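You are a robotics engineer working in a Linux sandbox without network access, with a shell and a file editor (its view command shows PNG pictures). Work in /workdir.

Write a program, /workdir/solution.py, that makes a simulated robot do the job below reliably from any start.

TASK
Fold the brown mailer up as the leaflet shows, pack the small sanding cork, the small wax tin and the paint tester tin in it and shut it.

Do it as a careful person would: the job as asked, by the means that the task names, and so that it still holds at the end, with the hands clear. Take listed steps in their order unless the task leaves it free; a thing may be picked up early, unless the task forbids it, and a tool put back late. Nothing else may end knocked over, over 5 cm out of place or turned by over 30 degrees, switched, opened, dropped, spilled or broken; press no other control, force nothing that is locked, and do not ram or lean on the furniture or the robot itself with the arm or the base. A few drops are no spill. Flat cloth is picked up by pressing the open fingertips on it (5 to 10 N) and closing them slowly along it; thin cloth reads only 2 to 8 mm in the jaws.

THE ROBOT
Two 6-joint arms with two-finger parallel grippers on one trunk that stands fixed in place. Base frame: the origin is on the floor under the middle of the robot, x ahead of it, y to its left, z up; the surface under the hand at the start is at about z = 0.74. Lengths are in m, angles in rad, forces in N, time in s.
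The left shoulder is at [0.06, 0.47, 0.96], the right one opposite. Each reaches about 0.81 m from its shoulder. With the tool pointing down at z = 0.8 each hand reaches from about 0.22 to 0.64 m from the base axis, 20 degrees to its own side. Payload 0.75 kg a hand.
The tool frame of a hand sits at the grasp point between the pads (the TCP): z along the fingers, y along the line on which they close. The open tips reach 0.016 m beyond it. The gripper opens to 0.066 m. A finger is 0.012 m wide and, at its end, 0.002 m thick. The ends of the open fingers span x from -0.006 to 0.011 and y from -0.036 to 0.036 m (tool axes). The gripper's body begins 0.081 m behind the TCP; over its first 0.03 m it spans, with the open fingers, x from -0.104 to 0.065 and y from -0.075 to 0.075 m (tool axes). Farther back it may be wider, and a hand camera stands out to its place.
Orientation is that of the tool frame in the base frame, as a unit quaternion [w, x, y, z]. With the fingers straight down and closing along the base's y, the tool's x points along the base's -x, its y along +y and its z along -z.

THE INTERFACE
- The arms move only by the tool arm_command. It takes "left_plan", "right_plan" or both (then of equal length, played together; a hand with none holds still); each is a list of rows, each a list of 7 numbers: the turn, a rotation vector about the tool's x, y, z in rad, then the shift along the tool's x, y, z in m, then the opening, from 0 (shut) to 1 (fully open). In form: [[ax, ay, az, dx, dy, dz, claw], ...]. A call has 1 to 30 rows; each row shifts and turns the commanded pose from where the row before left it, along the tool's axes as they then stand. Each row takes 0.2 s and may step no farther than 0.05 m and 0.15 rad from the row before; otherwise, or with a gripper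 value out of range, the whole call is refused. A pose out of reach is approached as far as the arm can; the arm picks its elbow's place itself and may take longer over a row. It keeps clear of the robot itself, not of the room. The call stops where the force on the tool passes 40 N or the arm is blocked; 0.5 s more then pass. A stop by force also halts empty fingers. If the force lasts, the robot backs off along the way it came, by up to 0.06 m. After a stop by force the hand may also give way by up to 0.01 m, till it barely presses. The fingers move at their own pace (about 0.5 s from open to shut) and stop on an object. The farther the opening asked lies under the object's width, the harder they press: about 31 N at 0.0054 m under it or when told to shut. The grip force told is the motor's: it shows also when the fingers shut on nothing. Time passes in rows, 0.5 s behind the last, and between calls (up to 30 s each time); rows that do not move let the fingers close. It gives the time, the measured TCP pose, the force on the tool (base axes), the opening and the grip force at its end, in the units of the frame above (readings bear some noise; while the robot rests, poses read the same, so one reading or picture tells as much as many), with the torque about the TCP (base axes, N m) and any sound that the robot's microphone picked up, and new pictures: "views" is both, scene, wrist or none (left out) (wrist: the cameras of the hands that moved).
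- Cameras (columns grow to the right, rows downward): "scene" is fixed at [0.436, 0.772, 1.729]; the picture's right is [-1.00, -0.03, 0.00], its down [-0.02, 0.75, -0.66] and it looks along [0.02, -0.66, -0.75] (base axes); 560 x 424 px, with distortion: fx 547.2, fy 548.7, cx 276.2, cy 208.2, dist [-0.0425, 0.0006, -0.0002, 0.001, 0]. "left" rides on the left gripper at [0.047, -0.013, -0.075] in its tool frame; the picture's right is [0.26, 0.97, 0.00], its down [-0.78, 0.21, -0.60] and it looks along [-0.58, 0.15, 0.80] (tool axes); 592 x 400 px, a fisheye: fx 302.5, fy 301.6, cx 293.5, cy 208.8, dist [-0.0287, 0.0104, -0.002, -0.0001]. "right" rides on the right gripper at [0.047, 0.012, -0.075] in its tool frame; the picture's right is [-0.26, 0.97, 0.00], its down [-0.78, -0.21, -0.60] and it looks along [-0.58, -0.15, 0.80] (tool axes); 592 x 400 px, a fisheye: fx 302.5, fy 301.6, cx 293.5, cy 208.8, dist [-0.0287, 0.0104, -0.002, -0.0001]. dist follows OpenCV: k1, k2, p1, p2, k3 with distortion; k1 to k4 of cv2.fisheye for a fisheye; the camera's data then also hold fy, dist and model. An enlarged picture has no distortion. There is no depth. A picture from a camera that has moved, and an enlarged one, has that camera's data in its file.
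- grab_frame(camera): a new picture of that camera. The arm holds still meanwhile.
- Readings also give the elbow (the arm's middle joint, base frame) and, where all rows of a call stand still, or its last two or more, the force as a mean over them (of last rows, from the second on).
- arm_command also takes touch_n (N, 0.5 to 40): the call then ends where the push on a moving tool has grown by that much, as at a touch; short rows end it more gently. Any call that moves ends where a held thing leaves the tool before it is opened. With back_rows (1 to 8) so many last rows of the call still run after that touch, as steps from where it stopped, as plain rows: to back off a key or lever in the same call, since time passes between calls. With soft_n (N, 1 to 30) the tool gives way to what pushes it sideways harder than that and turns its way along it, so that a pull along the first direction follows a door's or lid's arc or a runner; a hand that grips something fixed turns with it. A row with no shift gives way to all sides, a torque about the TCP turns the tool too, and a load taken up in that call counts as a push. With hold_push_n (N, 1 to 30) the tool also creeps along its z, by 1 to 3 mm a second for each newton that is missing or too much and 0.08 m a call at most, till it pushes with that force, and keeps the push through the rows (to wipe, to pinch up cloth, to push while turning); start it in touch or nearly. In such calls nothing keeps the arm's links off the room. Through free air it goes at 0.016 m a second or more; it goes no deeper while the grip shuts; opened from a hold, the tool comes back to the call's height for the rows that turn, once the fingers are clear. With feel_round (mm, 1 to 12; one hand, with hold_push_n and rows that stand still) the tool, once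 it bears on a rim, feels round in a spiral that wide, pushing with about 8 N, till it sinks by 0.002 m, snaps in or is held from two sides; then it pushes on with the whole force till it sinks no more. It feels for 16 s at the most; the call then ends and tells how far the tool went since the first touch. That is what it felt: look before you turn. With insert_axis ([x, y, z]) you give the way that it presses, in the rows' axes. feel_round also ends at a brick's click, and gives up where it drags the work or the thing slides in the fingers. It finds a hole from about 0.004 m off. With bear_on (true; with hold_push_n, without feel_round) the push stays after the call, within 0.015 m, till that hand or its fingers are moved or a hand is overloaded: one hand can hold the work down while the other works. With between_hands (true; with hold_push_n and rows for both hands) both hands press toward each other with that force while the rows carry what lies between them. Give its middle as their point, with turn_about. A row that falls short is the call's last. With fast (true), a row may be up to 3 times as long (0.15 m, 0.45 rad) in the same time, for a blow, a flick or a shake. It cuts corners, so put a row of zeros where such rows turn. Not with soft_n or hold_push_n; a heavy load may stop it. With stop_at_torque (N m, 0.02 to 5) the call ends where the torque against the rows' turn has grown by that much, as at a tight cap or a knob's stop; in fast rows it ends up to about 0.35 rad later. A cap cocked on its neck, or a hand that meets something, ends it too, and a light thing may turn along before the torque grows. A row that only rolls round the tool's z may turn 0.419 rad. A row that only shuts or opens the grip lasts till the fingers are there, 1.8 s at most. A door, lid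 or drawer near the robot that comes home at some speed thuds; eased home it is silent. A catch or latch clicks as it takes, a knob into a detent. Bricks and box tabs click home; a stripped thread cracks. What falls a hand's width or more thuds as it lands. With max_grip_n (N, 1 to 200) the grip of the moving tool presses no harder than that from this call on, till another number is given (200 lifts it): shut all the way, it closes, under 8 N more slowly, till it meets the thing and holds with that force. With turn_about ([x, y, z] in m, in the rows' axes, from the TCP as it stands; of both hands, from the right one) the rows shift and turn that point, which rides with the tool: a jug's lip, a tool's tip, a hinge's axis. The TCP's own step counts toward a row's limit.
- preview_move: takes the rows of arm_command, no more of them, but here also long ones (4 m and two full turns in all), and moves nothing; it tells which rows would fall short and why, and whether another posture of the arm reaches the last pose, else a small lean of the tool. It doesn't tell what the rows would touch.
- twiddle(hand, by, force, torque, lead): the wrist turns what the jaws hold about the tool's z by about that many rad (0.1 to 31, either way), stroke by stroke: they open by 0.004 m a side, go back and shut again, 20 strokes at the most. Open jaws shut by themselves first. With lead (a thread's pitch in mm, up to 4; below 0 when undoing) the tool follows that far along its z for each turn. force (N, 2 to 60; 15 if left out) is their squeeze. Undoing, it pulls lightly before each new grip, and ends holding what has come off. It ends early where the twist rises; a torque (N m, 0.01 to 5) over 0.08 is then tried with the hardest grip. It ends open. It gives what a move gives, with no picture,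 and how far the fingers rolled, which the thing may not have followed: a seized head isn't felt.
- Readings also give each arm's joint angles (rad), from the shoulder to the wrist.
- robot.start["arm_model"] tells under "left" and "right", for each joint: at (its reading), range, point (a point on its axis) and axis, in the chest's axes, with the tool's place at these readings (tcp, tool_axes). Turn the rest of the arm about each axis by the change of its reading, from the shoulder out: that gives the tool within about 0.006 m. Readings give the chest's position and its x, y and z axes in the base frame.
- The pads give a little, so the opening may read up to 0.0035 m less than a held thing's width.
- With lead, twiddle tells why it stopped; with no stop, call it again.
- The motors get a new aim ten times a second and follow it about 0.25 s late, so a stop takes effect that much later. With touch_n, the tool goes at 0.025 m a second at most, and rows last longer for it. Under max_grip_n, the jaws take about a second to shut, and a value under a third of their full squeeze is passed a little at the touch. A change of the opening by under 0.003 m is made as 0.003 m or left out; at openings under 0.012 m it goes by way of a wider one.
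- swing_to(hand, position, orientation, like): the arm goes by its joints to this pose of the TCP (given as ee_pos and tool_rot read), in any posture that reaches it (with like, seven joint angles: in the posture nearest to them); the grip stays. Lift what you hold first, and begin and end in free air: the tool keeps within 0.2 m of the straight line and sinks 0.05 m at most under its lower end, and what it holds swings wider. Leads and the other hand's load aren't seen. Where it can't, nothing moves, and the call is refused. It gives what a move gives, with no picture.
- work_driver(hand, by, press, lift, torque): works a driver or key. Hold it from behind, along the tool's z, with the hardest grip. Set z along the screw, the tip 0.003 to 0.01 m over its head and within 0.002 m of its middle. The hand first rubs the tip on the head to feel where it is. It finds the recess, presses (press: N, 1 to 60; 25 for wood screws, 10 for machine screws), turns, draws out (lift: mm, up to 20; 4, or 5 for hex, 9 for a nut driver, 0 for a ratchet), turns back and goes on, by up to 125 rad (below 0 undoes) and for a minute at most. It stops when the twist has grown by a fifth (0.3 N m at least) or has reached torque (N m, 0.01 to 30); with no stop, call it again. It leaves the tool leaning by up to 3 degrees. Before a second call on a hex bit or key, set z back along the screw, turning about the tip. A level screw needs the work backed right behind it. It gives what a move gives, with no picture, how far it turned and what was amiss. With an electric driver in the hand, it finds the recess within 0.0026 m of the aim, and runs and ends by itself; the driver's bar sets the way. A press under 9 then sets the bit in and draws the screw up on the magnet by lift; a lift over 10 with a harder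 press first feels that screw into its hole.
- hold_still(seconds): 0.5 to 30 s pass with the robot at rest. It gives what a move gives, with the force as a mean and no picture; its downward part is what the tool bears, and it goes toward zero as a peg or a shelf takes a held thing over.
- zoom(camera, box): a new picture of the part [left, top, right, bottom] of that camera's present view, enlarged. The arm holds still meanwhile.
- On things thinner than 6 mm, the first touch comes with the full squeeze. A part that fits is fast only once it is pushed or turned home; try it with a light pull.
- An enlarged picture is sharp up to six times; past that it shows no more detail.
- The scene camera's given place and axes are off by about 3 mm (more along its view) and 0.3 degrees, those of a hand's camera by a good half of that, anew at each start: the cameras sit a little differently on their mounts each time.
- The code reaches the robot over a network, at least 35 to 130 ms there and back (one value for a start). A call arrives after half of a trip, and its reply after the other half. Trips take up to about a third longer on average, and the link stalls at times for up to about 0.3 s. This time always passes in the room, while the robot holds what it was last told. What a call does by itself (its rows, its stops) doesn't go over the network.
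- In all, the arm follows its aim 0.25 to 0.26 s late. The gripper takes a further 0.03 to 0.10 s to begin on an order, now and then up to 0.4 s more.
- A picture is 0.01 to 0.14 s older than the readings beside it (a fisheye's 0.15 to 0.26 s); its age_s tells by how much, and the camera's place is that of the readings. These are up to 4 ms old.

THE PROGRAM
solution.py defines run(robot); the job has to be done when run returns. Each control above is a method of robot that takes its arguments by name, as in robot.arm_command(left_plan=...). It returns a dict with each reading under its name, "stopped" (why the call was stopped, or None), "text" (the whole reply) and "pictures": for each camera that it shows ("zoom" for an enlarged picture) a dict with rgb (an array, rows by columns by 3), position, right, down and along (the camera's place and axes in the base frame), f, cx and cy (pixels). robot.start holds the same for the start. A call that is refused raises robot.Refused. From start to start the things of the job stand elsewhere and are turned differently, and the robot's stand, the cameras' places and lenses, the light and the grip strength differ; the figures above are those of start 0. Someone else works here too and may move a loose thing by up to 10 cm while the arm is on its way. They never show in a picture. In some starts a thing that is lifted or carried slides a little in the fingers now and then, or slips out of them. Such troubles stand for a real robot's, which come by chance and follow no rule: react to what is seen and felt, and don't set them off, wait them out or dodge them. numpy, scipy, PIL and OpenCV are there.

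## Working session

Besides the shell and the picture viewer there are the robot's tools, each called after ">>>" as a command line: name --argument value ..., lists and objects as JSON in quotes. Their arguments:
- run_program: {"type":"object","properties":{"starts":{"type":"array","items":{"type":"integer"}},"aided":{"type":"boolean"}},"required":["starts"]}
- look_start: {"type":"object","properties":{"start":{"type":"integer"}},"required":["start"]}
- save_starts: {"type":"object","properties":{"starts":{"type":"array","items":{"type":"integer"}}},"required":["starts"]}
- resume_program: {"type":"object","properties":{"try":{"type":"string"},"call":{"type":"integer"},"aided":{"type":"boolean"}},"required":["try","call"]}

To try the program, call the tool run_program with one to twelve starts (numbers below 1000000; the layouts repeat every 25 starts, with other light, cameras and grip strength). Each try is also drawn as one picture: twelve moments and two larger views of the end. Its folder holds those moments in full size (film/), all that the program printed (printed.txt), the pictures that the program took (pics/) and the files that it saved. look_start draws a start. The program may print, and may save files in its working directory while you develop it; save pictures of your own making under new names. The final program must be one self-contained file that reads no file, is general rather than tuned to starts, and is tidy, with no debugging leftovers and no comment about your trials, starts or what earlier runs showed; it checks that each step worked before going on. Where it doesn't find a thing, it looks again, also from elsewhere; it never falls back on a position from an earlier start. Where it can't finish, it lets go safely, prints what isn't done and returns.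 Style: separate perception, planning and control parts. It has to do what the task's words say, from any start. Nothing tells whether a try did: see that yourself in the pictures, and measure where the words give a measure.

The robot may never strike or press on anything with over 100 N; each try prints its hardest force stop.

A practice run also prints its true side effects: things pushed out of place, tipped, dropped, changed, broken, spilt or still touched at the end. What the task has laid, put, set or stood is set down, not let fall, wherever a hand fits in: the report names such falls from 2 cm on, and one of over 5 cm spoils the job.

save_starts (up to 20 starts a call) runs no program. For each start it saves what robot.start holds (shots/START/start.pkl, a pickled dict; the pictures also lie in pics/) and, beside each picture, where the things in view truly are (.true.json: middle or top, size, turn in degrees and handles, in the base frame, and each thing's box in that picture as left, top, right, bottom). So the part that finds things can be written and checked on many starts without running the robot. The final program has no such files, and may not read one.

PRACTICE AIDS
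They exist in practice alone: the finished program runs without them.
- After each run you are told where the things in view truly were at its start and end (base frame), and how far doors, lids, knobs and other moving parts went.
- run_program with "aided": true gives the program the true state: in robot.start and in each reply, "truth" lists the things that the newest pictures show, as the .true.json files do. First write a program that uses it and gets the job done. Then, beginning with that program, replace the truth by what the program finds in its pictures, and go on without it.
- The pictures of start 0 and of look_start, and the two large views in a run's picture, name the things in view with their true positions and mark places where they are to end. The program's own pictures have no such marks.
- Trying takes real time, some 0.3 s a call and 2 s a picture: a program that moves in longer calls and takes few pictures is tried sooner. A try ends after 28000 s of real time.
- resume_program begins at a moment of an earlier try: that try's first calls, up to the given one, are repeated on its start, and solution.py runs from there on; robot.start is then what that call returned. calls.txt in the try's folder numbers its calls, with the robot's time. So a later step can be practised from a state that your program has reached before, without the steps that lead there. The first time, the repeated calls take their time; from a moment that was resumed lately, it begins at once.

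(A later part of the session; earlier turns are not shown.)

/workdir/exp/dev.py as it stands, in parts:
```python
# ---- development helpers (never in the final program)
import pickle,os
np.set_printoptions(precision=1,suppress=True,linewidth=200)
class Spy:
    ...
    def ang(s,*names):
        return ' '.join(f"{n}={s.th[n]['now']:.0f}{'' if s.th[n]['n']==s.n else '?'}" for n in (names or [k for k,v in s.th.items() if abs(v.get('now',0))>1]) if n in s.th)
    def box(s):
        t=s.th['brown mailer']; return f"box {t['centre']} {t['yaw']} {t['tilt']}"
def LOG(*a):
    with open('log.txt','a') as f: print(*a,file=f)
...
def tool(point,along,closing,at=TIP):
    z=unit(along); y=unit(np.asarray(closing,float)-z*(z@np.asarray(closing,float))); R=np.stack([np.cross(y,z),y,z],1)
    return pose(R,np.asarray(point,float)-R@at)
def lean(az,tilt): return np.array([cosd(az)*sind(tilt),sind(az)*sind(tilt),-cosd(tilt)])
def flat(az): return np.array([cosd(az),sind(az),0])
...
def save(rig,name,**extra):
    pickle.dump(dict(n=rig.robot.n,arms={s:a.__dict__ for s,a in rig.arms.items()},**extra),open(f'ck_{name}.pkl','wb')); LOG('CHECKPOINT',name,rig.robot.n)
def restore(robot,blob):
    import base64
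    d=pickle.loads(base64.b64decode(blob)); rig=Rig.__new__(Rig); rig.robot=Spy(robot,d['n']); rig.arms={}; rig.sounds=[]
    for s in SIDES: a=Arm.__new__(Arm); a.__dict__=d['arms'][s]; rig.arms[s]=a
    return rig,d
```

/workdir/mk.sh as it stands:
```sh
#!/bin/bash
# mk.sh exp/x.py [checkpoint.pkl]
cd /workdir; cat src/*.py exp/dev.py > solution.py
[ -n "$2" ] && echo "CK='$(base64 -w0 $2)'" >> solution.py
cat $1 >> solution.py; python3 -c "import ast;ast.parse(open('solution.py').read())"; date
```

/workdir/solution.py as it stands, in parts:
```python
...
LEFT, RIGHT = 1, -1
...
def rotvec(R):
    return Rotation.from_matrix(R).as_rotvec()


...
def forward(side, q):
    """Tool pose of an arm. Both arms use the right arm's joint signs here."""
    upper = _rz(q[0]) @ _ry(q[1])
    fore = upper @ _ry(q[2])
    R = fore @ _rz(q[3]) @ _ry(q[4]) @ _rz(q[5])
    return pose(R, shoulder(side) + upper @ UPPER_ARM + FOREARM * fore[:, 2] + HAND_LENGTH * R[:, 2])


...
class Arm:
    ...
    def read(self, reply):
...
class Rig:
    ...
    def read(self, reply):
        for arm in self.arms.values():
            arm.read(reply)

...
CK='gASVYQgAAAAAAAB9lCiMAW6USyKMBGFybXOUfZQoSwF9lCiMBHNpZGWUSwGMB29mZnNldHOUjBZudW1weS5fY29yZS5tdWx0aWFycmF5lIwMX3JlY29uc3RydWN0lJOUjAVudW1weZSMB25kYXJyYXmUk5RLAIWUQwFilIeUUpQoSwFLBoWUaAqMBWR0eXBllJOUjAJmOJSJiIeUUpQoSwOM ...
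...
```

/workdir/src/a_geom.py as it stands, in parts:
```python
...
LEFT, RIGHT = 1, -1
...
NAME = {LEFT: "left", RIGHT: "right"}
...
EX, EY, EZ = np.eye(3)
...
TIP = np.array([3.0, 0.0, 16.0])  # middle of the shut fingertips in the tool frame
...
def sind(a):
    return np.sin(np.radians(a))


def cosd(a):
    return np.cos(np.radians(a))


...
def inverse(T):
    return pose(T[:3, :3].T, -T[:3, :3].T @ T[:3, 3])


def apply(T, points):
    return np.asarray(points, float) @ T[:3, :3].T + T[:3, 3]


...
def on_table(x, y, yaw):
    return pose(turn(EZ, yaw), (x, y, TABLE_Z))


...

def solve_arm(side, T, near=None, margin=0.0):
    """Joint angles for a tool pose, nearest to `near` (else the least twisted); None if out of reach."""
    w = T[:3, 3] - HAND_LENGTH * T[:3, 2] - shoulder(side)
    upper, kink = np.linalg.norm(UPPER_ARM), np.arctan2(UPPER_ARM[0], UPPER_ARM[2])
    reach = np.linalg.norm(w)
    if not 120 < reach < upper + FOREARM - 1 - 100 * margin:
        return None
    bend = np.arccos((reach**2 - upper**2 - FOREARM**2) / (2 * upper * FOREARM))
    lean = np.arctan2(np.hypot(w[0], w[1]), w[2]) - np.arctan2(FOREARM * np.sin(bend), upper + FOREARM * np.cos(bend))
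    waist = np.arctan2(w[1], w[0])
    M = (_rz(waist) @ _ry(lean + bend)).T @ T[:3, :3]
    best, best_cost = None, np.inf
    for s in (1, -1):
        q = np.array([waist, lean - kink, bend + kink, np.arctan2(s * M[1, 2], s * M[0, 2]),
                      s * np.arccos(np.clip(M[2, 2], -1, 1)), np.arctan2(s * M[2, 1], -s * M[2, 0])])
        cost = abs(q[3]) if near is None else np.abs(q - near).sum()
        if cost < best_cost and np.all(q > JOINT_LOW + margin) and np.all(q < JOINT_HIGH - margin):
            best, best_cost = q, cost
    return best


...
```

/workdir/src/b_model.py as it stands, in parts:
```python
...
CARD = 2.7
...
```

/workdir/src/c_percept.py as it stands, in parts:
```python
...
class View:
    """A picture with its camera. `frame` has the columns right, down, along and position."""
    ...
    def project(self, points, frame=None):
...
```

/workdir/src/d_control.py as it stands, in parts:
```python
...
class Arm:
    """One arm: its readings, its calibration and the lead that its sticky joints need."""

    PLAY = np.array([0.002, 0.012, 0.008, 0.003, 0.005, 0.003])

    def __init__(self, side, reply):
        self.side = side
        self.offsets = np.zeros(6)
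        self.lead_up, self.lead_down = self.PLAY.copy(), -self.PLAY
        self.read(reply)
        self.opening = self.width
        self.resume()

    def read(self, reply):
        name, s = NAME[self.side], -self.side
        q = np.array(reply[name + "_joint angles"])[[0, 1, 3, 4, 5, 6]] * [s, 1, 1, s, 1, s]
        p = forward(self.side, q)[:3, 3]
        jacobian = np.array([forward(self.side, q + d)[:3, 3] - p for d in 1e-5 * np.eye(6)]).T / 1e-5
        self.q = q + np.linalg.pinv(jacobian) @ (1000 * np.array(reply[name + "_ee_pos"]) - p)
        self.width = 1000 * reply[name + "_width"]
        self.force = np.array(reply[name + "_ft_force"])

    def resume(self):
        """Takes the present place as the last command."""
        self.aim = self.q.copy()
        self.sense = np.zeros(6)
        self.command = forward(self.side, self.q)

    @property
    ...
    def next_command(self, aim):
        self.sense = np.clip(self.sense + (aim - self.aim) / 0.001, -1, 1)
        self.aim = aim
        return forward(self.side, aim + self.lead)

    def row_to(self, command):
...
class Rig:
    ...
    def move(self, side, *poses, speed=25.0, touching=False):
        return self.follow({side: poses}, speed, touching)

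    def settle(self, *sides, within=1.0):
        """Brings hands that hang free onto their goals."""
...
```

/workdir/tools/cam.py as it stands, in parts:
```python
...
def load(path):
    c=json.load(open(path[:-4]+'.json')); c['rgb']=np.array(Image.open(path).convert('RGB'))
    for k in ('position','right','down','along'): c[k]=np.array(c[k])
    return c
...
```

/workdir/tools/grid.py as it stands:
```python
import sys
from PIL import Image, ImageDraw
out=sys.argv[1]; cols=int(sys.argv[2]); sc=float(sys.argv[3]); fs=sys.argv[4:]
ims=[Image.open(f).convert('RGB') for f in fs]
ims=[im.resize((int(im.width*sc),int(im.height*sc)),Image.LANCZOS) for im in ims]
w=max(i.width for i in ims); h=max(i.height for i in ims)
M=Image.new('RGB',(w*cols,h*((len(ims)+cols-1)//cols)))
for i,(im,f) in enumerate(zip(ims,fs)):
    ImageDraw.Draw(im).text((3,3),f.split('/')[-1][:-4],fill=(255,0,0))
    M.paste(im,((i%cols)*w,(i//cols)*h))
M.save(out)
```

>>> resume_program --try "009_start19" --call 34 --aided true

```text
start 19: the program ran to its end; ended at 98 s after 63 calls; force stops 0; side effects: wm box is still touched; picture: runs/010_start19/film.png
truly, at the start (base frame, m): brown mailer middle [0.297, -0.059, 0.741], turned -90.0 degrees; small sanding cork middle [0.324, 0.331, 0.749], turned 111.0 degrees; brown mailer inside top [0.301, -0.059, 0.743], turned -90.0 degrees; small wax tin middle [0.401, 0.208, 0.75], turned 74.0 degrees; paint tester tin middle [0.493, 0.274, 0.753], turned -133.0 degrees; brown mailer back wall middle [0.38, -0.059, 0.741], turned to -0.0 degrees (shut 90.0, open 0.0); brown mailer left back ear middle [0.378, 0.05, 0.741], turned to 0.0 degrees (shut 90.0, open 0.0); brown mailer left outer wall middle [0.296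, 0.058, 0.741], turned to -0.0 degrees (shut 90.0, open 0.0); brown mailer left wall top middle [0.296, 0.091, 0.741], turned to 0.0 degrees (shut 90.0, open 0.0); brown mailer lid middle [0.461, -0.059, 0.741], turned to -0.0 degrees (shut 90.0, open 0.0); brown mailer left lid wing middle [0.461, 0.04, 0.741], turned to 0.0 degrees (shut 90.0, open 0.0); brown mailer front wall middle [0.214, -0.059, 0.741], turned to -0.0 degrees (shut 90.0, open 0.0); brown mailer left inner wall middle [0.296, 0.123, 0.741], turned to 0.0 degrees (shut 90.0, open 0.0); brown mailer left front ear middle [0.215, 0.049, 0.741], turned to -0.0 degrees (shut 90.0, open 0.0); brown mailer right back ear middle [0.378, -0.167, 0.741], turned to 0.0 degrees (shut 90.0, open 0.0); brown mailer right outer wall middle [0.297, -0.177, 0.741], turned to -0.0 degrees (shut 90.0, open 0.0)
truly, at the end (base frame, m): brown mailer middle [0.301, -0.067, 0.741], turned -90.0 degrees; small sanding cork middle [0.324, 0.331, 0.749], turned 111.0 degrees; brown mailer inside top [0.305, -0.067, 0.743], turned -90.0 degrees; small wax tin middle [0.401, 0.208, 0.75], turned 74.0 degrees; paint tester tin middle [0.493, 0.274, 0.753], turned -133.0 degrees; brown mailer left outer wall middle [0.3, 0.05, 0.742], turned to 0.0 degrees (shut 90.0, open 0.0); brown mailer right back ear middle [0.383, -0.176, 0.742], turned to 0.0 degrees (shut 90.0, open 0.0); brown mailer front wall middle [0.218, -0.068, 0.742], turned to 0.1 degrees (shut 90.0, open 0.0); brown mailer back wall middle [0.384, -0.067, 0.741], turned to 0.0 degrees (shut 90.0, open 0.0); brown mailer right lid wing middle [0.466, -0.165, 0.742], turned to 0.0 degrees (shut 90.0, open 0.0); brown mailer left front ear middle [0.219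, 0.041, 0.742], turned to 0.0 degrees (shut 90.0, open 0.0); brown mailer left back ear middle [0.382, 0.041, 0.742], turned to 0.0 degrees (shut 90.0, open 0.0); brown mailer left wall top middle [0.3, 0.082, 0.742], turned to -0.0 degrees (shut 90.0, open 0.0); brown mailer right inner wall middle [0.302, -0.249, 0.742], turned to -0.0 degrees (shut 90.0, open 0.0); brown mailer right wall top middle [0.301, -0.217, 0.742], turned to -0.0 degrees (shut 90.0, open 0.0); brown mailer right outer wall middle [0.301, -0.185, 0.742], turned to 0.1 degrees (shut 90.0, open 0.0)
truly, parts that move: brown mailer back wall turns from 90 (shut) to 0 (open) degrees: -0 at the start, -0 to -0 on the way, 0 at the end; brown mailer left back ear turns from 90 (shut) to 0 (open) degrees: 0 at the start, 0 to 0 on the way, 0 at the end; brown mailer left outer wall turns from 90 (shut) to 0 (open) degrees: -0 at the start, -0 to -0 on the way, 0 at the end; brown mailer left wall top turns from 90 (shut) to 0 (open) degrees: 0 at the start, 0 to 0 on the way, -0 at the end; brown mailer lid turns from 90 (shut) to 0 (open) degrees: -0 at the start, -0 to -0 on the way, 0 at the end; brown mailer left lid wing turns from 90 (shut) to 0 (open) degrees: 0 at the start, 0 to 0 on the way, 0 at the end; brown mailer front wall turns from 90 (shut) to 0 (open) degrees: -0 at the start, -0 to 0.1 on the way, 0.1 at the end; brown mailer left inner wall turns from 90 (shut) to 0 (open) degrees: 0 at the start, 0 to 0 on the way, -0 at the end
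```

```bash
cd /workdir; D=$(ls -d runs/* | tail -1); echo $D; cat $D/log.txt; cat > tools/kp2.py <<E
exec(open('solution.py').read())
data=pickle.load(open('$D/data.pkl','rb')); q0=data[10][2]
for tag,qc,q,w in data:
    T=forward(RIGHT,q); J=np.array([np.r_[(forward(RIGHT,q+d)[:3,3]-T[:3,3])/1000,rotvec(forward(RIGHT,q+d)[:3,:3]@T[:3,:3].T)]/1e-5 for d in np.eye(6)*1e-5])
    print(tag,(qc-q)*1000,(q-q0)*1000,np.array2string(-J@w,precision=2),w[:3])
E
python3 tools/kp2.py
```

```text
runs/010_start19
z [ -0.9  12.8  -0.6 -19.8   1.8   6.3] [ -0.3 -22.2   2.7  -5.1  16.2  16. ] [0.23 1.01 0.73 0.12 0.02 0.08] [ 1.2 -0.2  2.5]
z [ -0.5   9.5  -1.8 -19.5  -6.3  15.2] [ 0.2 -2.1  1.9 -5.4 13.9  0. ] [ 0.27  0.76 -1.46  0.12 -1.11 -0.01] [-4.4 -3.3  4.8]
z [ -0.5   8.9  -3.3 -23.7  -3.   23.6] [ 0.6 -2.2  2.  -0.3  0.   0. ] [-0.15  0.69 -0.13  0.05 -0.43  0.06] [-1.  -0.4  2.8]
z [ -0.6  11.2  -3.2 -23.2  -5.2  23. ] [ 0.7 -2.1  1.7 -0.3 -0.2  0. ] [-0.23  0.4  -1.14  0.14 -0.9   0.11] [-3.4 -1.7  3.3]
z [ -0.5  12.8  -3.  -22.7  -7.2  22.4] [ 0.7 -1.1  1.3 -0.3 -0.7  0. ] [ 0.15  1.3  -1.42  0.13 -1.21  0.03] [-5.1 -3.5  6.4]
z [ -0.5  15.3  -3.1 -22.2 -10.1  21.8] [ 0.6 -1.   1.1 -0.3 -0.3  0. ] [-0.02  2.47 -1.67  0.12 -1.66  0.04] [-7.5 -4.5 10.5]
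z [ -0.4  17.5  -3.2 -21.6 -12.3  21.2] [ 0.5 -0.6  0.8 -0.3 -0.6  0. ] [-0.01  3.54 -1.13  0.16 -1.63  0.09] [-7.4 -4.6 13.1]
z [ -0.2  20.1  -3.7 -21.  -14.8  20.6] [ 0.3 -0.7  1.  -0.4 -0.5  0. ] [-0.29  4.11 -1.46  0.08 -2.02  0.07] [-9.3 -4.9 15.5]
z [ -0.1  22.4  -3.5 -20.4 -17.9  19.9] [ 0.2 -0.4  0.3 -0.4  0.2  0. ] [ 0.12  4.72 -2.24  0.14 -2.58  0.01] [-11.8  -7.3  18.5]
z [  0.1  24.8  -3.9 -20.4 -20.3  19.3] [-0.  -0.3  0.1 -0.   0.1  0. ] [ 0.14  6.03 -1.89  0.18 -2.7   0.04] [-12.6  -7.9  22.1]
z [  0.1  27.1  -4.3 -19.8 -22.6  18.7] [0. 0. 0. 0. 0. 0.] [ 0.42  6.07 -2.17  0.24 -2.76  0.03] [-13.3  -9.   22.4]
0 [  5.1  27.1  -4.3 -19.8 -22.6  18.7] [0. 0. 0. 0. 0. 0.] [ 0.26  6.54 -1.46  0.16 -2.55  0.04] [-12.   -7.9  23. ]
0 [ 10.3  27.2  -4.5 -19.8 -22.7  16.7] [-0.2 -0.1  0.1 -0.1  0.1  2. ] [ 1.03  7.04 -0.88  0.29 -2.46 -0.02] [-10.   -8.7  24.1]
0 [  5.4  27.7  -5.2 -19.7 -21.2  15.7] [-0.2 -0.6  0.8 -0.1 -1.4  3. ] [ 0.96  7.41 -1.03  0.24 -2.65 -0.03] [-11.   -9.1  25.5]
0 [  0.2  27.6  -5.1 -19.8 -21.2  15.7] [-0.  -0.5  0.7 -0.  -1.5  3. ] [ 0.4   7.67 -1.12  0.19 -2.72  0.01] [-12.3  -8.4  26.3]
0 [ -4.4  27.6  -5.1 -21.7 -21.2  15.7] [-0.5 -0.5  0.8  1.9 -1.5  3. ] [ 0.06  7.16 -1.35  0.08 -2.81  0.01] [-12.5  -7.6  25.2]
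0 [ -8.9  27.6  -5.2 -23.6 -21.2  15.7] [-1.  -0.5  0.8  3.7 -1.5  3. ] [-0.37  7.43 -1.22  0.01 -2.76  0.02] [-13.1  -6.8  25.7]
0 [ -3.9  27.6  -5.2 -23.6 -21.2  15.7] [-1.  -0.5  0.8  3.7 -1.5  3. ] [-0.56  8.06 -0.45 -0.03 -2.56  0.06] [-11.9  -5.7  26.7]
0 [  1.1  27.8  -5.6 -23.6 -20.4  15.7] [-0.9 -0.7  1.3  3.8 -2.3  3. ] [ 0.05  7.36 -0.62  0.08 -2.35  0.02] [-11.   -6.7  24.5]
1 [  1.2  32.   -6.2 -23.6 -19.7  16.7] [-1.1 -0.9  1.8  3.7 -2.9  2. ] [ 0.43  8.65  0.38  0.16 -2.19  0.01] [-9.4 -6.8 27.4]
1 [  0.3  36.   -6.1 -19.8 -19.7  11.7] [-0.2 -0.9  1.7 -0.  -3.   7. ] [ 0.31  8.32 -1.67  0.06 -2.97 -0.05] [-15.3  -9.7  28.6]
1 [  0.2  32.1  -6.1 -19.3 -19.6   9.7] [-0.1 -1.   1.7 -0.5 -3.   9. ] [ 0.31  6.5  -3.05  0.13 -3.22 -0.04] [-16.7 -10.5  24.7]
1 [ -0.   28.   -6.  -19.4 -19.6   9.7] [ 0.1 -0.9  1.6 -0.4 -3.1  9. ] [ 0.1   7.46 -0.9   0.13 -2.59  0.04] [-11.7  -7.3  25.4]
1 [ -0.   24.   -6.  -19.4 -19.6   9.7] [ 0.1 -0.9  1.6 -0.4 -3.1  9. ] [ 0.14  6.53 -1.37  0.11 -2.39 -0.  ] [-12.2  -7.5  22.6]
1 [ -0.7  20.   -5.9 -16.5 -19.5   6.7] [ 0.8 -0.9  1.6 -3.3 -3.1 12. ] [ 0.25  6.16 -0.15  0.02 -1.88 -0.05] [-7.8 -5.2 20.3]
1 [ -0.9  24.8  -8.  -16.6 -15.9   6.7] [ 1.  -1.7  3.6 -3.3 -6.8 12. ] [ 0.46  7.04 -0.54  0.15 -2.03 -0.03] [-10.3  -7.2  23. ]
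1 [ -0.5  28.9  -8.1 -17.4 -16.    8.7] [ 0.6 -1.8  3.8 -2.4 -6.7 10. ] [ 0.16  6.55 -2.41  0.15 -3.05 -0.01] [-14.8  -9.1  24.4]
2 [  1.8  28.8  -3.3 -26.9 -16.1  18.7] [-1.7 -1.7  3.9  7.  -6.5  0. ] [-0.02  7.86 -0.74  0.09 -2.29  0.01] [-12.6  -7.3  25.7]
2 [  1.1  29.4   1.  -24.6 -15.5  15.7] [-1.  -2.3  4.7  4.8 -7.2  3. ] [ 0.36  8.86  1.21  0.03 -1.72 -0.03] [-7.7 -5.5 26.7]
2 [  0.9  29.2  -3.9 -23.6 -15.4  13.7] [-0.8 -2.1  4.5  3.8 -7.3  5. ] [ 0.4   6.97 -1.86  0.12 -2.67 -0.03] [-14.   -9.2  24.5]
2 [  0.9  27.3  -4.4 -21.6 -22.7  11.7] [-0.8 -0.2  0.1  1.8  0.1  7. ] [ 0.15  6.24 -2.76  0.11 -3.23 -0.04] [-15.3  -9.3  24. ]
2 [  1.5  27.1  -9.2 -24.5 -22.5  15.7] [-1.4 -0.  -0.2  4.7 -0.1  3. ] [-0.31  6.12 -3.3   0.03 -3.39 -0.05] [-17.4  -9.2  24.1]
2 [  1.5  27.1 -14.2 -24.5 -22.5  15.7] [-1.4 -0.  -0.2  4.7 -0.1  3. ] [ 0.28  5.03 -4.72  0.03 -3.89 -0.16] [-19.2 -11.6  22.7]
2 [  1.5  27.1  -9.2 -24.5 -22.5  15.7] [-1.4 -0.  -0.2  4.7 -0.1  3. ] [ 0.22  6.76 -1.75  0.   -2.97 -0.1 ] [-12.9  -8.   24.6]
2 [  1.4  27.5  -5.  -24.5 -21.   15.7] [-1.3 -0.4  0.7  4.7 -1.6  3. ] [ 0.48  7.49 -1.28  0.25 -2.57  0.04] [-12.8  -8.9  25.5]
3 [  4.3  27.8  -6.3 -15.5 -19.7  16.7] [-4.2 -0.7  1.9 15.7 -2.9  2. ] [ 0.65  7.66 -0.04  0.27 -2.13  0.06] [-9.  -7.3 24.8]
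3 [  7.7  27.8  -6.4  -7.7 -19.8  11.7] [-7.6 -0.7  2.  27.9 -2.8  7. ] [ 0.81  5.75 -3.03  0.48 -3.05  0.1 ] [-14.8 -11.1  22.5]
3 [  6.3  28.   -6.4 -22.5 -19.9   9.7] [-6.2 -0.9  2.1 22.7 -2.8  9. ] [ 0.94  6.94 -2.17  0.13 -3.03 -0.17] [-13.9 -10.3  25.4]
3 [  3.7  27.7  -5.9 -33.7 -19.5  16.7] [-3.6 -0.6  1.6 13.9 -3.1  2. ] [-0.01  6.87 -2.73 -0.11 -3.27 -0.19] [-16.6  -9.2  25.7]
3 [ -2.9  27.9  -5.5 -29.6 -19.3  11.7] [  3.   -0.8   1.2 -10.2  -3.3   7. ] [-0.19  6.43 -2.1  -0.15 -3.06 -0.14] [-14.   -7.4  24. ]
3 [ -9.6  28.4  -5.9 -24.5 -17.6   1.7] [  9.8  -1.3   1.5 -35.3  -5.   17. ] [-0.42  6.56 -2.08 -0.2  -2.86 -0.11] [-14.8  -7.3  23.8]
3 [ -4.6  28.2  -6.1 -23.8 -17.8  16.7] [  4.7  -1.1   1.8 -16.1  -4.9   2. ] [-0.26  6.54 -2.75  0.14 -3.12  0.08] [-16.4  -9.1  24.5]
3 [  0.4  27.6  -5.4 -21.8 -19.2  16.7] [-0.2 -0.5  1.   2.  -3.4  2. ] [ 0.1   7.05 -1.8   0.17 -2.74  0.03] [-14.1  -8.6  24.8]
4 [ -0.5  27.7  -5.4 -17.5  -7.2   9.7] [ 0.6 -0.6  1.1 -2.3 -3.4  9. ] [ 0.31  6.5  -1.06  0.07 -2.19 -0.04] [-11.2  -7.3  22. ]
4 [ -0.2  26.4  -1.4 -17.4  -2.5  11.7] [ 0.3  0.8 -2.9 -2.4  3.8  7. ] [ 0.35  5.93 -0.69  0.21 -1.71  0.06] [-9.6 -6.7 19.3]
4 [ -1.1  26.3  -1.2 -14.6 -14.4   6.7] [ 1.2  0.8 -3.1 -5.2  3.8 12. ] [ 0.59  5.98 -0.38  0.24 -1.9   0.06] [-7.8 -6.4 19.9]
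4 [  0.8  26.1  -1.2 -21.6 -26.3  13.7] [-0.7  1.  -3.1  1.8  3.7  5. ] [ 0.63  7.76 -0.78  0.22 -2.58  0.01] [-11.2  -8.4  26.1]
4 [  0.4  26.1  -1.8 -19.8 -36.5   9.7] [-0.2  1.  -2.6 -0.   1.9  9. ] [ 0.16  8.56 -1.68 -0.01 -3.37 -0.1 ] [-15.2  -9.2  30.1]
4 [  1.   27.5  -5.8 -23.6 -41.4  11.7] [-0.8 -0.4  1.5  3.8 -5.3  7. ] [ 0.3   8.47 -2.16  0.24 -3.65  0.06] [-15.9 -10.4  30.7]
4 [  0.2  27.5  -5.8 -19.8 -29.4   6.7] [-0.1 -0.4  1.5 -0.  -5.2 12. ] [ 0.45  7.92 -2.06  0.04 -3.28 -0.13] [-15.3  -9.9  28.4]
4 [  0.7  27.8  -5.9 -21.7 -17.6   8.7] [-0.6 -0.7  1.6  1.9 -5.1 10. ] [ 0.2   8.15 -1.37  0.13 -2.79 -0.  ] [-14.3  -8.9  27.7]
5 [  1.3  27.9  -6.1 -23.5 -17.6  25.7] [-1.2 -0.8  1.8  3.7 -5.  23. ] [ 0.43  7.23 -1.73  0.25 -2.66  0.05] [-13.9  -9.4  25.1]
5 [  1.7  27.6  -5.5 -21.5 -17.2  17.7] [-1.6 -0.5  1.2  1.6 -5.4 61. ] [ 0.24  6.28 -1.26  0.04 -2.46 -0.05] [-11.1  -7.1  22.1]
5 [  0.7  27.3  -5.3 -17.7 -17.1  -7.3] [-0.6 -0.2  1.  -2.1 -5.5 56. ] [ 0.31  6.39 -2.06 -0.03 -2.8  -0.14] [-13.7  -8.5  23.3]
5 [  0.3  27.4  -5.5 -19.3 -17.1  -5.3] [-0.2 -0.3  1.1 -0.5 -5.5 24. ] [ 0.6   6.15 -2.3   0.   -2.73 -0.2 ] [-14.   -9.3  22.6]
5 [ -0.2  27.3  -5.4 -19.4 -17.1  -4.3] [ 0.3 -0.2  1.1 -0.4 -5.6 -7. ] [ 0.34  6.56 -2.97  0.04 -3.2  -0.12] [-16.6 -10.3  24.8]
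5 [ -0.7  27.1  -4.4 -21.5 -19.6   0.7] [  0.8  -0.    0.    1.7  -3.  -42. ] [ 0.14  6.59 -2.36 -0.05 -2.87 -0.17] [-15.3  -8.9  24. ]
5 [ -0.4  27.1  -4.3 -21.5 -19.5  21.7] [  0.5   0.   -0.    1.6  -3.1 -33. ] [ 0.18  6.11 -2.7   0.25 -2.96  0.08] [-15.2  -9.6  23. ]
5 [  0.2  27.1  -3.9 -21.8 -19.4  20.7] [-0.1 -0.  -0.4  2.  -3.3 -2. ] [ 0.29  6.56 -2.15  0.11 -2.92 -0.01] [-14.  -9.  24.]cat: runs/010_start19/log.txt: No such file or directory
```

```bash
cd /workdir; python3 - <<'E'
s=open('src/d_control.py').read()
s=s.replace('''0.005, 0.003])

''','''0.005, 0.003])
    STIFFNESS = np.array([55.0, 300.0, 250.0, 20.0, 100.0, 10.0])  # N m per rad

''',1)
s=s.replace('''        self.sense = np.zeros(6)
''','''        self.sense = np.zeros(6)
        self.push = np.zeros(3)
''')
s=s.replace('''        p = forward(self.side, q)[:3, 3]
        jacobian = np.array([forward(self.side, q + d)[:3, 3] - p for d in 1e-5 * np.eye(6)]).T / 1e-5
        self.q = q + np.linalg.pinv(jacobian) @ (1000 * np.array(reply[name + "_ee_pos"]) - p)
''','''        missing = 1000 * np.array(reply[name + "_ee_pos"]) - forward(self.side, q)[:3, 3]
        self.q = q + np.linalg.pinv(jacobian(self.side, q, np.zeros(3))) @ missing
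''')
s=s.replace('''        return forward(self.side, aim + self.lead)
''','''        torque = jacobian(self.side, aim, TIP).T @ self.push / 1000 if self.push.any() else 0.0
        self.sense = np.clip(self.sense + np.where(np.abs(torque / self.STIFFNESS) > 0.002, 2 * np.sign(torque), 0), -1, 1)
        return forward(self.side, aim + self.lead + torque / self.STIFFNESS)
''')
open('src/d_control.py','w').write(s)
s=open('src/a_geom.py').read()
s=s.replace('''def solve_arm(''','''def jacobian(side, q, point):
    here = apply(forward(side, q), point)
    return np.array([apply(forward(side, q + d), point) - here for d in 1e-5 * np.eye(6)]).T / 1e-5


def solve_arm(''')
open('src/a_geom.py','w').write(s)
E
cat >> exp/dev.py <<'E'
class X:
    "experiment helper in the mailer frame"
    def __init__(s,rig,M): s.rig=rig; s.R=rig.robot; s.M=M; s.at={LEFT:TIP,RIGHT:TIP}; s.o={}; s.dz={LEFT:0,RIGHT:0}
    def truth(s):
        t=s.R.th['brown mailer']; s.M=on_table(t['centre'][0]*1000,t['centre'][1]*1000,t['yaw']+90)
    def tip(s,h): return apply(inverse(s.M)@s.rig.arms[h].pose,s.at[h])-EZ*s.dz[h]
    def T(s,h,p,o=None): return s.M@tool(np.array(p)+EZ*s.dz[h],*(o or s.o[h]),at=s.at[h])
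    def say(s,h,p=''): LOG(s.R.n,NAME[h][0],p,'->',s.tip(h),'F',s.M[:3,:3].T@s.rig.arms[h].force,s.R.ang(),s.R.box())
    def go(s,h,*ps,push=None,quiet=False,**k):
        if push is not None: s.rig.arms[h].push=s.M[:3,:3]@np.array(push,float)
        s.rig.move(h,*[s.T(h,p) for p in ps],**k)
        if not quiet: s.say(h,np.array(ps[-1],float))
    def land(s,h,u,v,z=0,f=3):
        s.go(h,[u,v,z+30],[u,v,z+8],push=[0,0,0],quiet=True); s.rig.settle(h); s.go(h,[u,v,z+1.5],speed=3,touching=True,quiet=True); s.go(h,[u,v,z+.5],push=[0,0,-f],touching=True)
    def zoom(s,p,hw=80):
        v=View(s.scene); c=v.project(apply(s.M,p)); w=hw*v.focal[0]/np.linalg.norm(apply(s.M,p)-v.frame[:3,3])
        s.R.zoom(camera='scene',box=[int(max(0,c[0]-w*1.33)),int(max(0,c[1]-w)),int(min(560,c[0]+w*1.33)),int(min(424,c[1]+w))])
E
cat > exp/e3.py <<'E'
def run(robot):
    rig,d=restore(robot,CK); R=rig.robot; x=X(rig,d['M']); x.scene=R.grab_frame(camera='scene')['pictures']['scene']
    for a in rig.arms.values(): a.push=np.zeros(3)
    x.truth(); x.dz={LEFT:1.4,RIGHT:2.1}
    x.o[LEFT]=(lean(-70,20),flat(20)); x.land(LEFT,0,0,CARD,12); x.truth()
    rig.arms[RIGHT].opening=40; x.at[RIGHT]=TIP+[0,-20,0]
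    for tilt in (55,30,10):
        LOG('tilt',tilt); x.truth()
        x.o[RIGHT]=(lean(90,tilt),flat(90))
        x.land(RIGHT,175,-131,0,2); z=x.tip(RIGHT)[2]
        for v in (-127,-124,-121,-118): x.go(RIGHT,[175,v,z],push=[0,1,-1],touching=True,speed=2)
        R.grab_frame(camera='right')
        for zz in (3,6,10,15): x.go(RIGHT,[175,v+zz/3,zz],push=[0,0,0],touching=True,speed=2)
        R.grab_frame(camera='right')
        x.go(RIGHT,[175,-140,15])
E
./mk.sh exp/e3.py runs/009_start19/ck_held.pkl
```

```text
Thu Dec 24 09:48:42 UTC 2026
```

>>> resume_program --try "009_start19" --call 34 --aided true

```text
start 19: the program ran to its end; ended at 99 s after 58 calls; force stops 0; side effects: wm box is still touched; picture: runs/011_start19/film.png
truly, at the start (base frame, m): brown mailer middle [0.297, -0.059, 0.741], turned -90.0 degrees; small sanding cork middle [0.324, 0.331, 0.749], turned 111.0 degrees; brown mailer inside top [0.301, -0.059, 0.743], turned -90.0 degrees; small wax tin middle [0.401, 0.208, 0.75], turned 74.0 degrees; paint tester tin middle [0.493, 0.274, 0.753], turned -133.0 degrees; brown mailer back wall middle [0.38, -0.059, 0.741], turned to -0.0 degrees (shut 90.0, open 0.0); brown mailer left back ear middle [0.378, 0.05, 0.741], turned to 0.0 degrees (shut 90.0, open 0.0); brown mailer left outer wall middle [0.296, 0.058, 0.741], turned to -0.0 degrees (shut 90.0, open 0.0); brown mailer left wall top middle [0.296, 0.091, 0.741], turned to 0.0 degrees (shut 90.0, open 0.0); brown mailer lid middle [0.461, -0.059, 0.741], turned to -0.0 degrees (shut 90.0, open 0.0); brown mailer left lid wing middle [0.461, 0.04, 0.741], turned to 0.0 degrees (shut 90.0, open 0.0); brown mailer front wall middle [0.214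, -0.059, 0.741], turned to -0.0 degrees (shut 90.0, open 0.0); brown mailer left inner wall middle [0.296, 0.123, 0.741], turned to 0.0 degrees (shut 90.0, open 0.0); brown mailer left front ear middle [0.215, 0.049, 0.741], turned to -0.0 degrees (shut 90.0, open 0.0); brown mailer right back ear middle [0.378, -0.167, 0.741], turned to 0.0 degrees (shut 90.0, open 0.0); brown mailer right outer wall middle [0.297, -0.177, 0.741], turned to -0.0 degrees (shut 90.0, open 0.0)
truly, at the end (base frame, m): brown mailer middle [0.301, -0.066, 0.741], turned -89.0 degrees; small sanding cork middle [0.324, 0.331, 0.749], turned 111.0 degrees; brown mailer inside top [0.305, -0.065, 0.743], turned -89.0 degrees; small wax tin middle [0.401, 0.208, 0.75], turned 74.0 degrees; paint tester tin middle [0.493, 0.274, 0.753], turned -133.0 degrees; brown mailer right lid wing middle [0.468, -0.16, 0.742], turned to 1.3 degrees (shut 90.0, open 0.0); brown mailer front wall middle [0.218, -0.067, 0.742], turned to 0.1 degrees (shut 90.0, open 0.0); brown mailer back wall middle [0.384, -0.064, 0.742], turned to 0.0 degrees (shut 90.0, open 0.0); brown mailer right back ear middle [0.385, -0.173, 0.742], turned to 0.0 degrees (shut 90.0, open 0.0); brown mailer left outer wall middle [0.299, 0.052, 0.742], turned to 0.0 degrees (shut 90.0, open 0.0); brown mailer right outer wall middle [0.303, -0.183, 0.741], turned to 0.0 degrees (shut 90.0, open 0.0); brown mailer lid middle [0.465, -0.062, 0.742], turned to 0.0 degrees (shut 90.0, open 0.0); brown mailer left front ear middle [0.217, 0.041, 0.742], turned to 0.0 degrees (shut 90.0, open 0.0); brown mailer left back ear middle [0.38, 0.045, 0.742], turned to 0.0 degrees (shut 90.0, open 0.0); brown mailer right front ear middle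 [0.221, -0.176, 0.742], turned to 0.0 degrees (shut 90.0, open 0.0); brown mailer tuck flap middle [0.543, -0.061, 0.742], turned to -0.0 degrees (shut 90.0, open 0.0)
truly, parts that move: brown mailer back wall turns from 90 (shut) to 0 (open) degrees: -0 at the start, -0 to 2 on the way, 0 at the end; brown mailer left back ear turns from 90 (shut) to 0 (open) degrees: 0 at the start, 0 to 0 on the way, 0 at the end; brown mailer left outer wall turns from 90 (shut) to 0 (open) degrees: -0 at the start, -0 to -0 on the way, 0 at the end; brown mailer left wall top turns from 90 (shut) to 0 (open) degrees: 0 at the start, 0 to 0 on the way, -0 at the end; brown mailer lid turns from 90 (shut) to 0 (open) degrees: -0 at the start, -0 to 0.2 on the way, 0 at the end; brown mailer left lid wing turns from 90 (shut) to 0 (open) degrees: 0 at the start, 0 to 0 on the way, 0 at the end; brown mailer front wall turns from 90 (shut) to 0 (open) degrees: -0 at the start, -0 to 0.1 on the way, 0.1 at the end; brown mailer left inner wall turns from 90 (shut) to 0 (open) degrees: 0 at the start, 0 to 0 on the way, -0 at the end
```

```bash
cd /workdir; cat > last.sh <<'E'
#!/bin/bash
cd /workdir; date; D=$(ls -d runs/* | tail -1); echo $D; cat $D/log.txt; P=$(ls $D/pics/*.png | grep -v '/000_' | tail -${1:-9}); [ -n "$P" ] && python3 tools/grid.py view/a.png ${2:-3} ${3:-0.8} $P
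E
chmod +x last.sh; ./last.sh 6
```

```text
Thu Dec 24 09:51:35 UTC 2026
runs/011_start19
42 l [0.  0.  3.2] -> [ 0.6 -0.6  2.2] F [ 0.7 -1.5 12.2]  box [0.301, -0.067, 0.741] -90.0 0
tilt 55
49 r [ 175.  -131.     0.5] -> [ 176.5 -130.7    2. ] F [-5.8 -2.3  7.3]  box [0.301, -0.067, 0.741] -90.0 0
50 r [ 175. -127.    2.] -> [ 173.4 -122.9    2.2] F [ 2.5  1.1 -4.8]  box [0.301, -0.067, 0.741] -90.0 0
51 r [ 175. -124.    2.] -> [ 173.7 -121.     2.7] F [-4.  -3.1  2.6]  box [0.301, -0.067, 0.741] -90.0 0
52 r [ 175. -121.    2.] -> [ 174.7 -120.7    2.5] F [-7.  -4.3  4.8]  box [0.301, -0.067, 0.741] -90.0 0
53 r [ 175. -118.    2.] -> [ 175.4 -119.8    2.3] F [-6.1 -5.8  5.4]  box [0.301, -0.066, 0.741] -89.0 0
55 r [ 175. -117.    3.] -> [ 176.2 -119.4    2.3] F [-1.  -2.6 -4.5]  box [0.301, -0.066, 0.741] -89.0 0
56 r [ 175. -116.    6.] -> [ 176.5 -119.     2.8] F [ 3.9 -0.7 -8. ]  box [0.301, -0.066, 0.741] -89.0 0
57 r [ 175.  -114.7   10. ] -> [ 176.5 -118.8    7.2] F [ 7.7 -0.2 -8.2] right lid wing=4 box [0.301, -0.066, 0.741] -89.0 0
58 r [ 175. -113.   15.] -> [ 176.7 -117.9   11.9] F [ 7.8 -0.3 -8.8] back wall=2 right lid wing=7 box [0.301, -0.066, 0.741] -89.0 0
60 r [ 175. -140.   15.] -> [ 175.6 -139.1   15.6] F [ 7.4  2.9 -6.9]  box [0.301, -0.066, 0.741] -89.0 0
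tilt 30
64 r [ 175.  -131.     0.5] -> [ 176.8 -130.9    1.3] F [5.4 1.5 8.5]  box [0.301, -0.066, 0.741] -89.0 0
65 r [ 175.  -127.     1.3] -> [ 177.9 -128.3    1.6] F [-6.1 -4.   3.5]  box [0.301, -0.066, 0.741] -89.0 0
66 r [ 175.  -124.     1.3] -> [ 177.2 -122.9    1.6] F [-7.9 -4.8  4.9]  box [0.301, -0.066, 0.741] -89.0 0
67 r [ 175.  -121.     1.3] -> [ 177.6 -122.5    1.6] F [-7.3 -4.7  3.9]  box [0.301, -0.066, 0.741] -89.0 0
68 r [ 175.  -118.     1.3] -> [ 180.2 -121.7    1.5] F [-8.2 -5.6  3.7]  box [0.301, -0.066, 0.741] -89.0 0
70 r [ 175. -117.    3.] -> [ 179.1 -121.9    3. ] F [ 2.6 -0.5 -6.1]  box [0.301, -0.066, 0.741] -89.0 0
71 r [ 175. -116.    6.] -> [ 177.6 -115.7    7.9] F [ 4.9  1.  -7. ]  box [0.301, -0.066, 0.741] -89.0 0
72 r [ 175.  -114.7   10. ] -> [ 177.8 -115.3   11.2] F [ 3.4  1.6 -6.5]  box [0.301, -0.066, 0.741] -89.0 0
73 r [ 175. -113.   15.] -> [ 178.  -114.1   17.7] F [ 3.1  1.4 -5. ]  box [0.301, -0.066, 0.741] -89.0 0
75 r [ 175. -140.   15.] -> [ 174.6 -142.6   13.7] F [ 7.6  3.2 -6.2]  box [0.301, -0.066, 0.741] -89.0 0
tilt 10
81 r [ 175.  -131.     0.5] -> [ 173.9 -131.3    0.7] F [-5.3 -1.6  6.9]  box [0.301, -0.066, 0.741] -89.0 0
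82 r [ 175.  -127.     0.7] -> [ 174.4 -128.4    0.8] F [-9.9 -6.5  7. ]  box [0.301, -0.066, 0.741] -89.0 0
83 r [ 175.  -124.     0.7] -> [ 175.3 -126.4    0.8] F [-7.8 -6.5  4.9]  box [0.301, -0.066, 0.741] -89.0 0
84 r [ 175.  -121.     0.7] -> [ 174.4 -121.7    0.8] F [-7.  -5.9  3.7]  box [0.301, -0.066, 0.741] -89.0 0
85 r [ 175.  -118.     0.7] -> [ 174.5 -121.4    0.8] F [-10.6  -8.    6. ]  box [0.301, -0.066, 0.741] -89.0 0
87 r [ 175. -117.    3.] -> [ 175.3 -121.1    2.1] F [-0.1 -1.5 -5.5] right lid wing=1 box [0.301, -0.066, 0.741] -89.0 0
88 r [ 175. -116.    6.] -> [ 176.5 -117.1    7.4] F [ 7.7  5.1 -4.3] right lid wing=1 box [0.301, -0.066, 0.741] -89.0 0
89 r [ 175.  -114.7   10. ] -> [ 175.5 -116.3    9. ] F [ 2.3  1.1 -5.9] right lid wing=1 box [0.301, -0.066, 0.741] -89.0 0
90 r [ 175. -113.   15.] -> [ 175.1 -114.5   14.2] F [ 1.7  0.9 -5.7] right lid wing=1 box [0.301, -0.066, 0.741] -89.0 0
92 r [ 175. -140.   15.] -> [ 175.3 -141.1   15.1] F [10.1  6.  -4.8] right lid wing=1 box [0.301, -0.066, 0.741] -89.0 0
```

View /workdir/view/a.png

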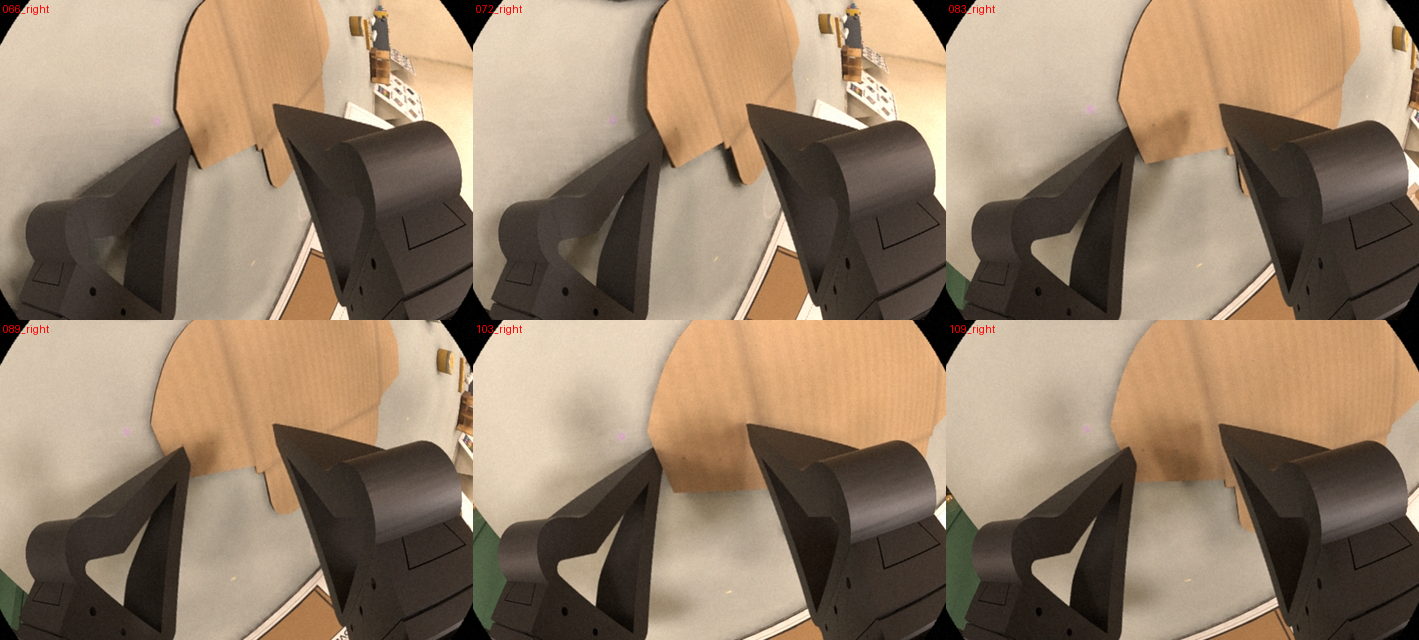

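```bash
cd /workdir; python3 - <<'E'
s=open('exp/dev.py').read()
s=s.replace("import pickle,os","import pickle,os,time\nT0=time.time()")
s=s.replace("LOG(s.R.n,NAME[h][0],p,","LOG(s.R.n,int(time.time()-T0),NAME[h][0],p,")
s=s.replace("""return f"box {t['centre']} {t['yaw']} {t['tilt']}\"""","""o=f"box {t['centre']} {t['yaw']} {t['tilt']}"; same=o==s.__dict__.get('_b'); s._b=o; return '' if same else o""")
open('exp/dev.py','w').write(s)
E
cat > exp/e4.py <<'E'
def run(robot):
    rig,d=restore(robot,CK); R=rig.robot; x=X(rig,d['M']); x.scene=R.grab_frame(camera='scene')['pictures']['scene']
    for a in rig.arms.values(): a.push=np.zeros(3)
    x.truth(); x.dz={LEFT:1.4,RIGHT:2.1}
    x.o[LEFT]=(lean(-70,20),flat(20)); x.land(LEFT,30,20,CARD,15); x.truth()
    rig.arms[RIGHT].opening=60; x.at[RIGHT]=TIP+[0,-31,0]
    x.o[RIGHT]=(lean(90,58),flat(90)); U=80
    x.land(RIGHT,U,-138,0,2); z=x.tip(RIGHT)[2]
    for v in (-134,-130,-126,-122,-118,-114): x.go(RIGHT,[U,v,z],push=[0,1,-2],touching=True,speed=2)
    R.zoom(camera='right',box=[130,130,250,220])
    v0=x.tip(RIGHT)[1]; r=-v0-85-5
    arc=lambda a,r:[U,-85-r*cosd(a),z+r*sind(a)]
    for a in (10,20,30,45): x.go(RIGHT,arc(a,r),push=[0,0,0],touching=True,speed=3)
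    R.grab_frame(camera='right')
    x.go(RIGHT,arc(45,r+20)); R.grab_frame(camera='right')
    R.hold_still(seconds=10); x.say(RIGHT)
    save(rig,'ear',M=x.M)
E
./mk.sh exp/e4.py runs/009_start19/ck_held.pkl
```

```text
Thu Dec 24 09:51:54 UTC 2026
```

>>> resume_program --try "009_start19" --call 34 --aided true

```text
start 19: the program ran to its end; ended at 82 s after 27 calls; force stops 0; side effects: wm box is still touched; picture: runs/012_start19/film.png
truly, at the start (base frame, m): brown mailer middle [0.297, -0.059, 0.741], turned -90.0 degrees; small sanding cork middle [0.324, 0.331, 0.749], turned 111.0 degrees; brown mailer inside top [0.301, -0.059, 0.743], turned -90.0 degrees; small wax tin middle [0.401, 0.208, 0.75], turned 74.0 degrees; paint tester tin middle [0.493, 0.274, 0.753], turned -133.0 degrees; brown mailer back wall middle [0.38, -0.059, 0.741], turned to -0.0 degrees (shut 90.0, open 0.0); brown mailer left back ear middle [0.378, 0.05, 0.741], turned to 0.0 degrees (shut 90.0, open 0.0); brown mailer left outer wall middle [0.296, 0.058, 0.741], turned to -0.0 degrees (shut 90.0, open 0.0); brown mailer left wall top middle [0.296, 0.091, 0.741], turned to 0.0 degrees (shut 90.0, open 0.0); brown mailer lid middle [0.461, -0.059, 0.741], turned to -0.0 degrees (shut 90.0, open 0.0); brown mailer left lid wing middle [0.461, 0.04, 0.741], turned to 0.0 degrees (shut 90.0, open 0.0); brown mailer front wall middle [0.214, -0.059, 0.741], turned to -0.0 degrees (shut 90.0, open 0.0); brown mailer left inner wall middle [0.296, 0.123, 0.741], turned to 0.0 degrees (shut 90.0, open 0.0); brown mailer left front ear middle [0.215, 0.049, 0.741], turned to -0.0 degrees (shut 90.0, open 0.0); brown mailer right back ear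 middle [0.378, -0.167, 0.741], turned to 0.0 degrees (shut 90.0, open 0.0); brown mailer right outer wall middle [0.297, -0.177, 0.741], turned to -0.0 degrees (shut 90.0, open 0.0)
truly, at the end (base frame, m): brown mailer middle [0.301, -0.064, 0.741], turned -89.0 degrees; small sanding cork middle [0.324, 0.331, 0.749], turned 111.0 degrees; brown mailer inside top [0.305, -0.064, 0.743], turned -89.0 degrees; small wax tin middle [0.401, 0.208, 0.75], turned 74.0 degrees; paint tester tin middle [0.493, 0.274, 0.753], turned -133.0 degrees; brown mailer back wall middle [0.384, -0.063, 0.741], turned to 0.0 degrees (shut 90.0, open 0.0); brown mailer right back ear middle [0.385, -0.171, 0.742], turned to 0.0 degrees (shut 90.0, open 0.0); brown mailer left outer wall middle [0.299, 0.053, 0.742], turned to 0.1 degrees (shut 90.0, open 0.0); brown mailer left back ear middle [0.38, 0.046, 0.742], turned to 0.0 degrees (shut 90.0, open 0.0); brown mailer right outer wall middle [0.303, -0.182, 0.742], turned to 0.1 degrees (shut 90.0, open 0.0); brown mailer right wall top middle [0.304, -0.214, 0.742], turned to -0.0 degrees (shut 90.0, open 0.0); brown mailer front wall middle [0.218, -0.066, 0.742], turned to 0.1 degrees (shut 90.0, open 0.0); brown mailer right inner wall middle [0.304, -0.246, 0.742], turned to -0.0 degrees (shut 90.0, open 0.0); brown mailer right lid wing middle [0.468, -0.159, 0.742], turned to 0.0 degrees (shut 90.0, open 0.0); brown mailer left wall top middle [0.298, 0.085, 0.742], turned to -0.0 degrees (shut 90.0, open 0.0); brown mailer lid middle [0.465, -0.061, 0.742], turned to -0.0 degrees (shut 90.0, open 0.0)
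truly, parts that move: brown mailer back wall turns from 90 (shut) to 0 (open) degrees: -0 at the start, -0 to -0 on the way, 0 at the end; brown mailer left back ear turns from 90 (shut) to 0 (open) degrees: 0 at the start, 0 to 0 on the way, 0 at the end; brown mailer left outer wall turns from 90 (shut) to 0 (open) degrees: -0 at the start, -0 to 0.1 on the way, 0.1 at the end; brown mailer left wall top turns from 90 (shut) to 0 (open) degrees: 0 at the start, 0 to 0 on the way, -0 at the end; brown mailer lid turns from 90 (shut) to 0 (open) degrees: -0 at the start, -0 to -0 on the way, -0 at the end; brown mailer left lid wing turns from 90 (shut) to 0 (open) degrees: 0 at the start, 0 to 0 on the way, 0 at the end; brown mailer front wall turns from 90 (shut) to 0 (open) degrees: -0 at the start, -0 to 0.1 on the way, 0.1 at the end; brown mailer left inner wall turns from 90 (shut) to 0 (open) degrees: 0 at the start, 0 to 0 on the way, -0 at the end
```

```bash
cd /workdir; ./last.sh 3
```

```text
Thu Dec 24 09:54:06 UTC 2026
runs/012_start19
40 9 l [30.  20.   3.2] -> [31.2 19.8  2.2] F [ 3.  -5.5 14.9]  box [0.3, -0.066, 0.741] -90.0 0
46 22 r [  80.  -138.     0.5] -> [  79.9 -139.2    0.7] F [-4.2 -3.3  8.9]  
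47 24 r [  80.  -134.     0.7] -> [  80.4 -138.7    0.5] F [-6.6 -7.9 10.7]  
48 27 r [  80.  -130.     0.7] -> [  81.6 -136.8    0.6] F [-5.4 -9.7 10.3]  
49 29 r [  80.  -126.     0.7] -> [  83.2 -133.8    0.6] F [-4.  -5.5  5.3]  
50 31 r [  80.  -122.     0.7] -> [  84.2 -132.4    0.4] F [ -4.8 -11.1  12.2]  box [0.3, -0.065, 0.741] -90.0 0
51 33 r [  80.  -118.     0.7] -> [  84.9 -132.     0.3] F [ -9.2 -16.1  16.5]  box [0.3, -0.065, 0.741] -89.0 0
52 36 r [  80.  -114.     0.7] -> [  86.1 -130.6    0.3] F [ -9.7 -17.3  16.4]  box [0.301, -0.065, 0.741] -89.0 0
54 42 r [  80.  -125.     7.8] -> [  85.1 -129.7    7.5] F [ 6.2  1.2 -7.6] right back ear=7 box [0.301, -0.064, 0.741] -89.0 0
55 45 r [  80.  -123.1   14.6] -> [  80.9 -124.1   14.4] F [ 5.5  1.1 -7.8]  
56 47 r [  80.  -120.2   21. ] -> [  80.2 -121.8   20.8] F [ 4.1  0.8 -6.5]  
57 49 r [  80.  -113.7   29.4] -> [  81.2 -115.8   28.6] F [-1.1 -1.  -6.3]  
59 55 r [  80.  -127.8   43.5] -> [  81.1 -129.3   45. ] F [ 4.3  2.4 -6.1]  
61 75 r  -> [  81.1 -129.3   45. ] F [ 4.3  2.4 -6.1]  
CHECKPOINT ear 61
```

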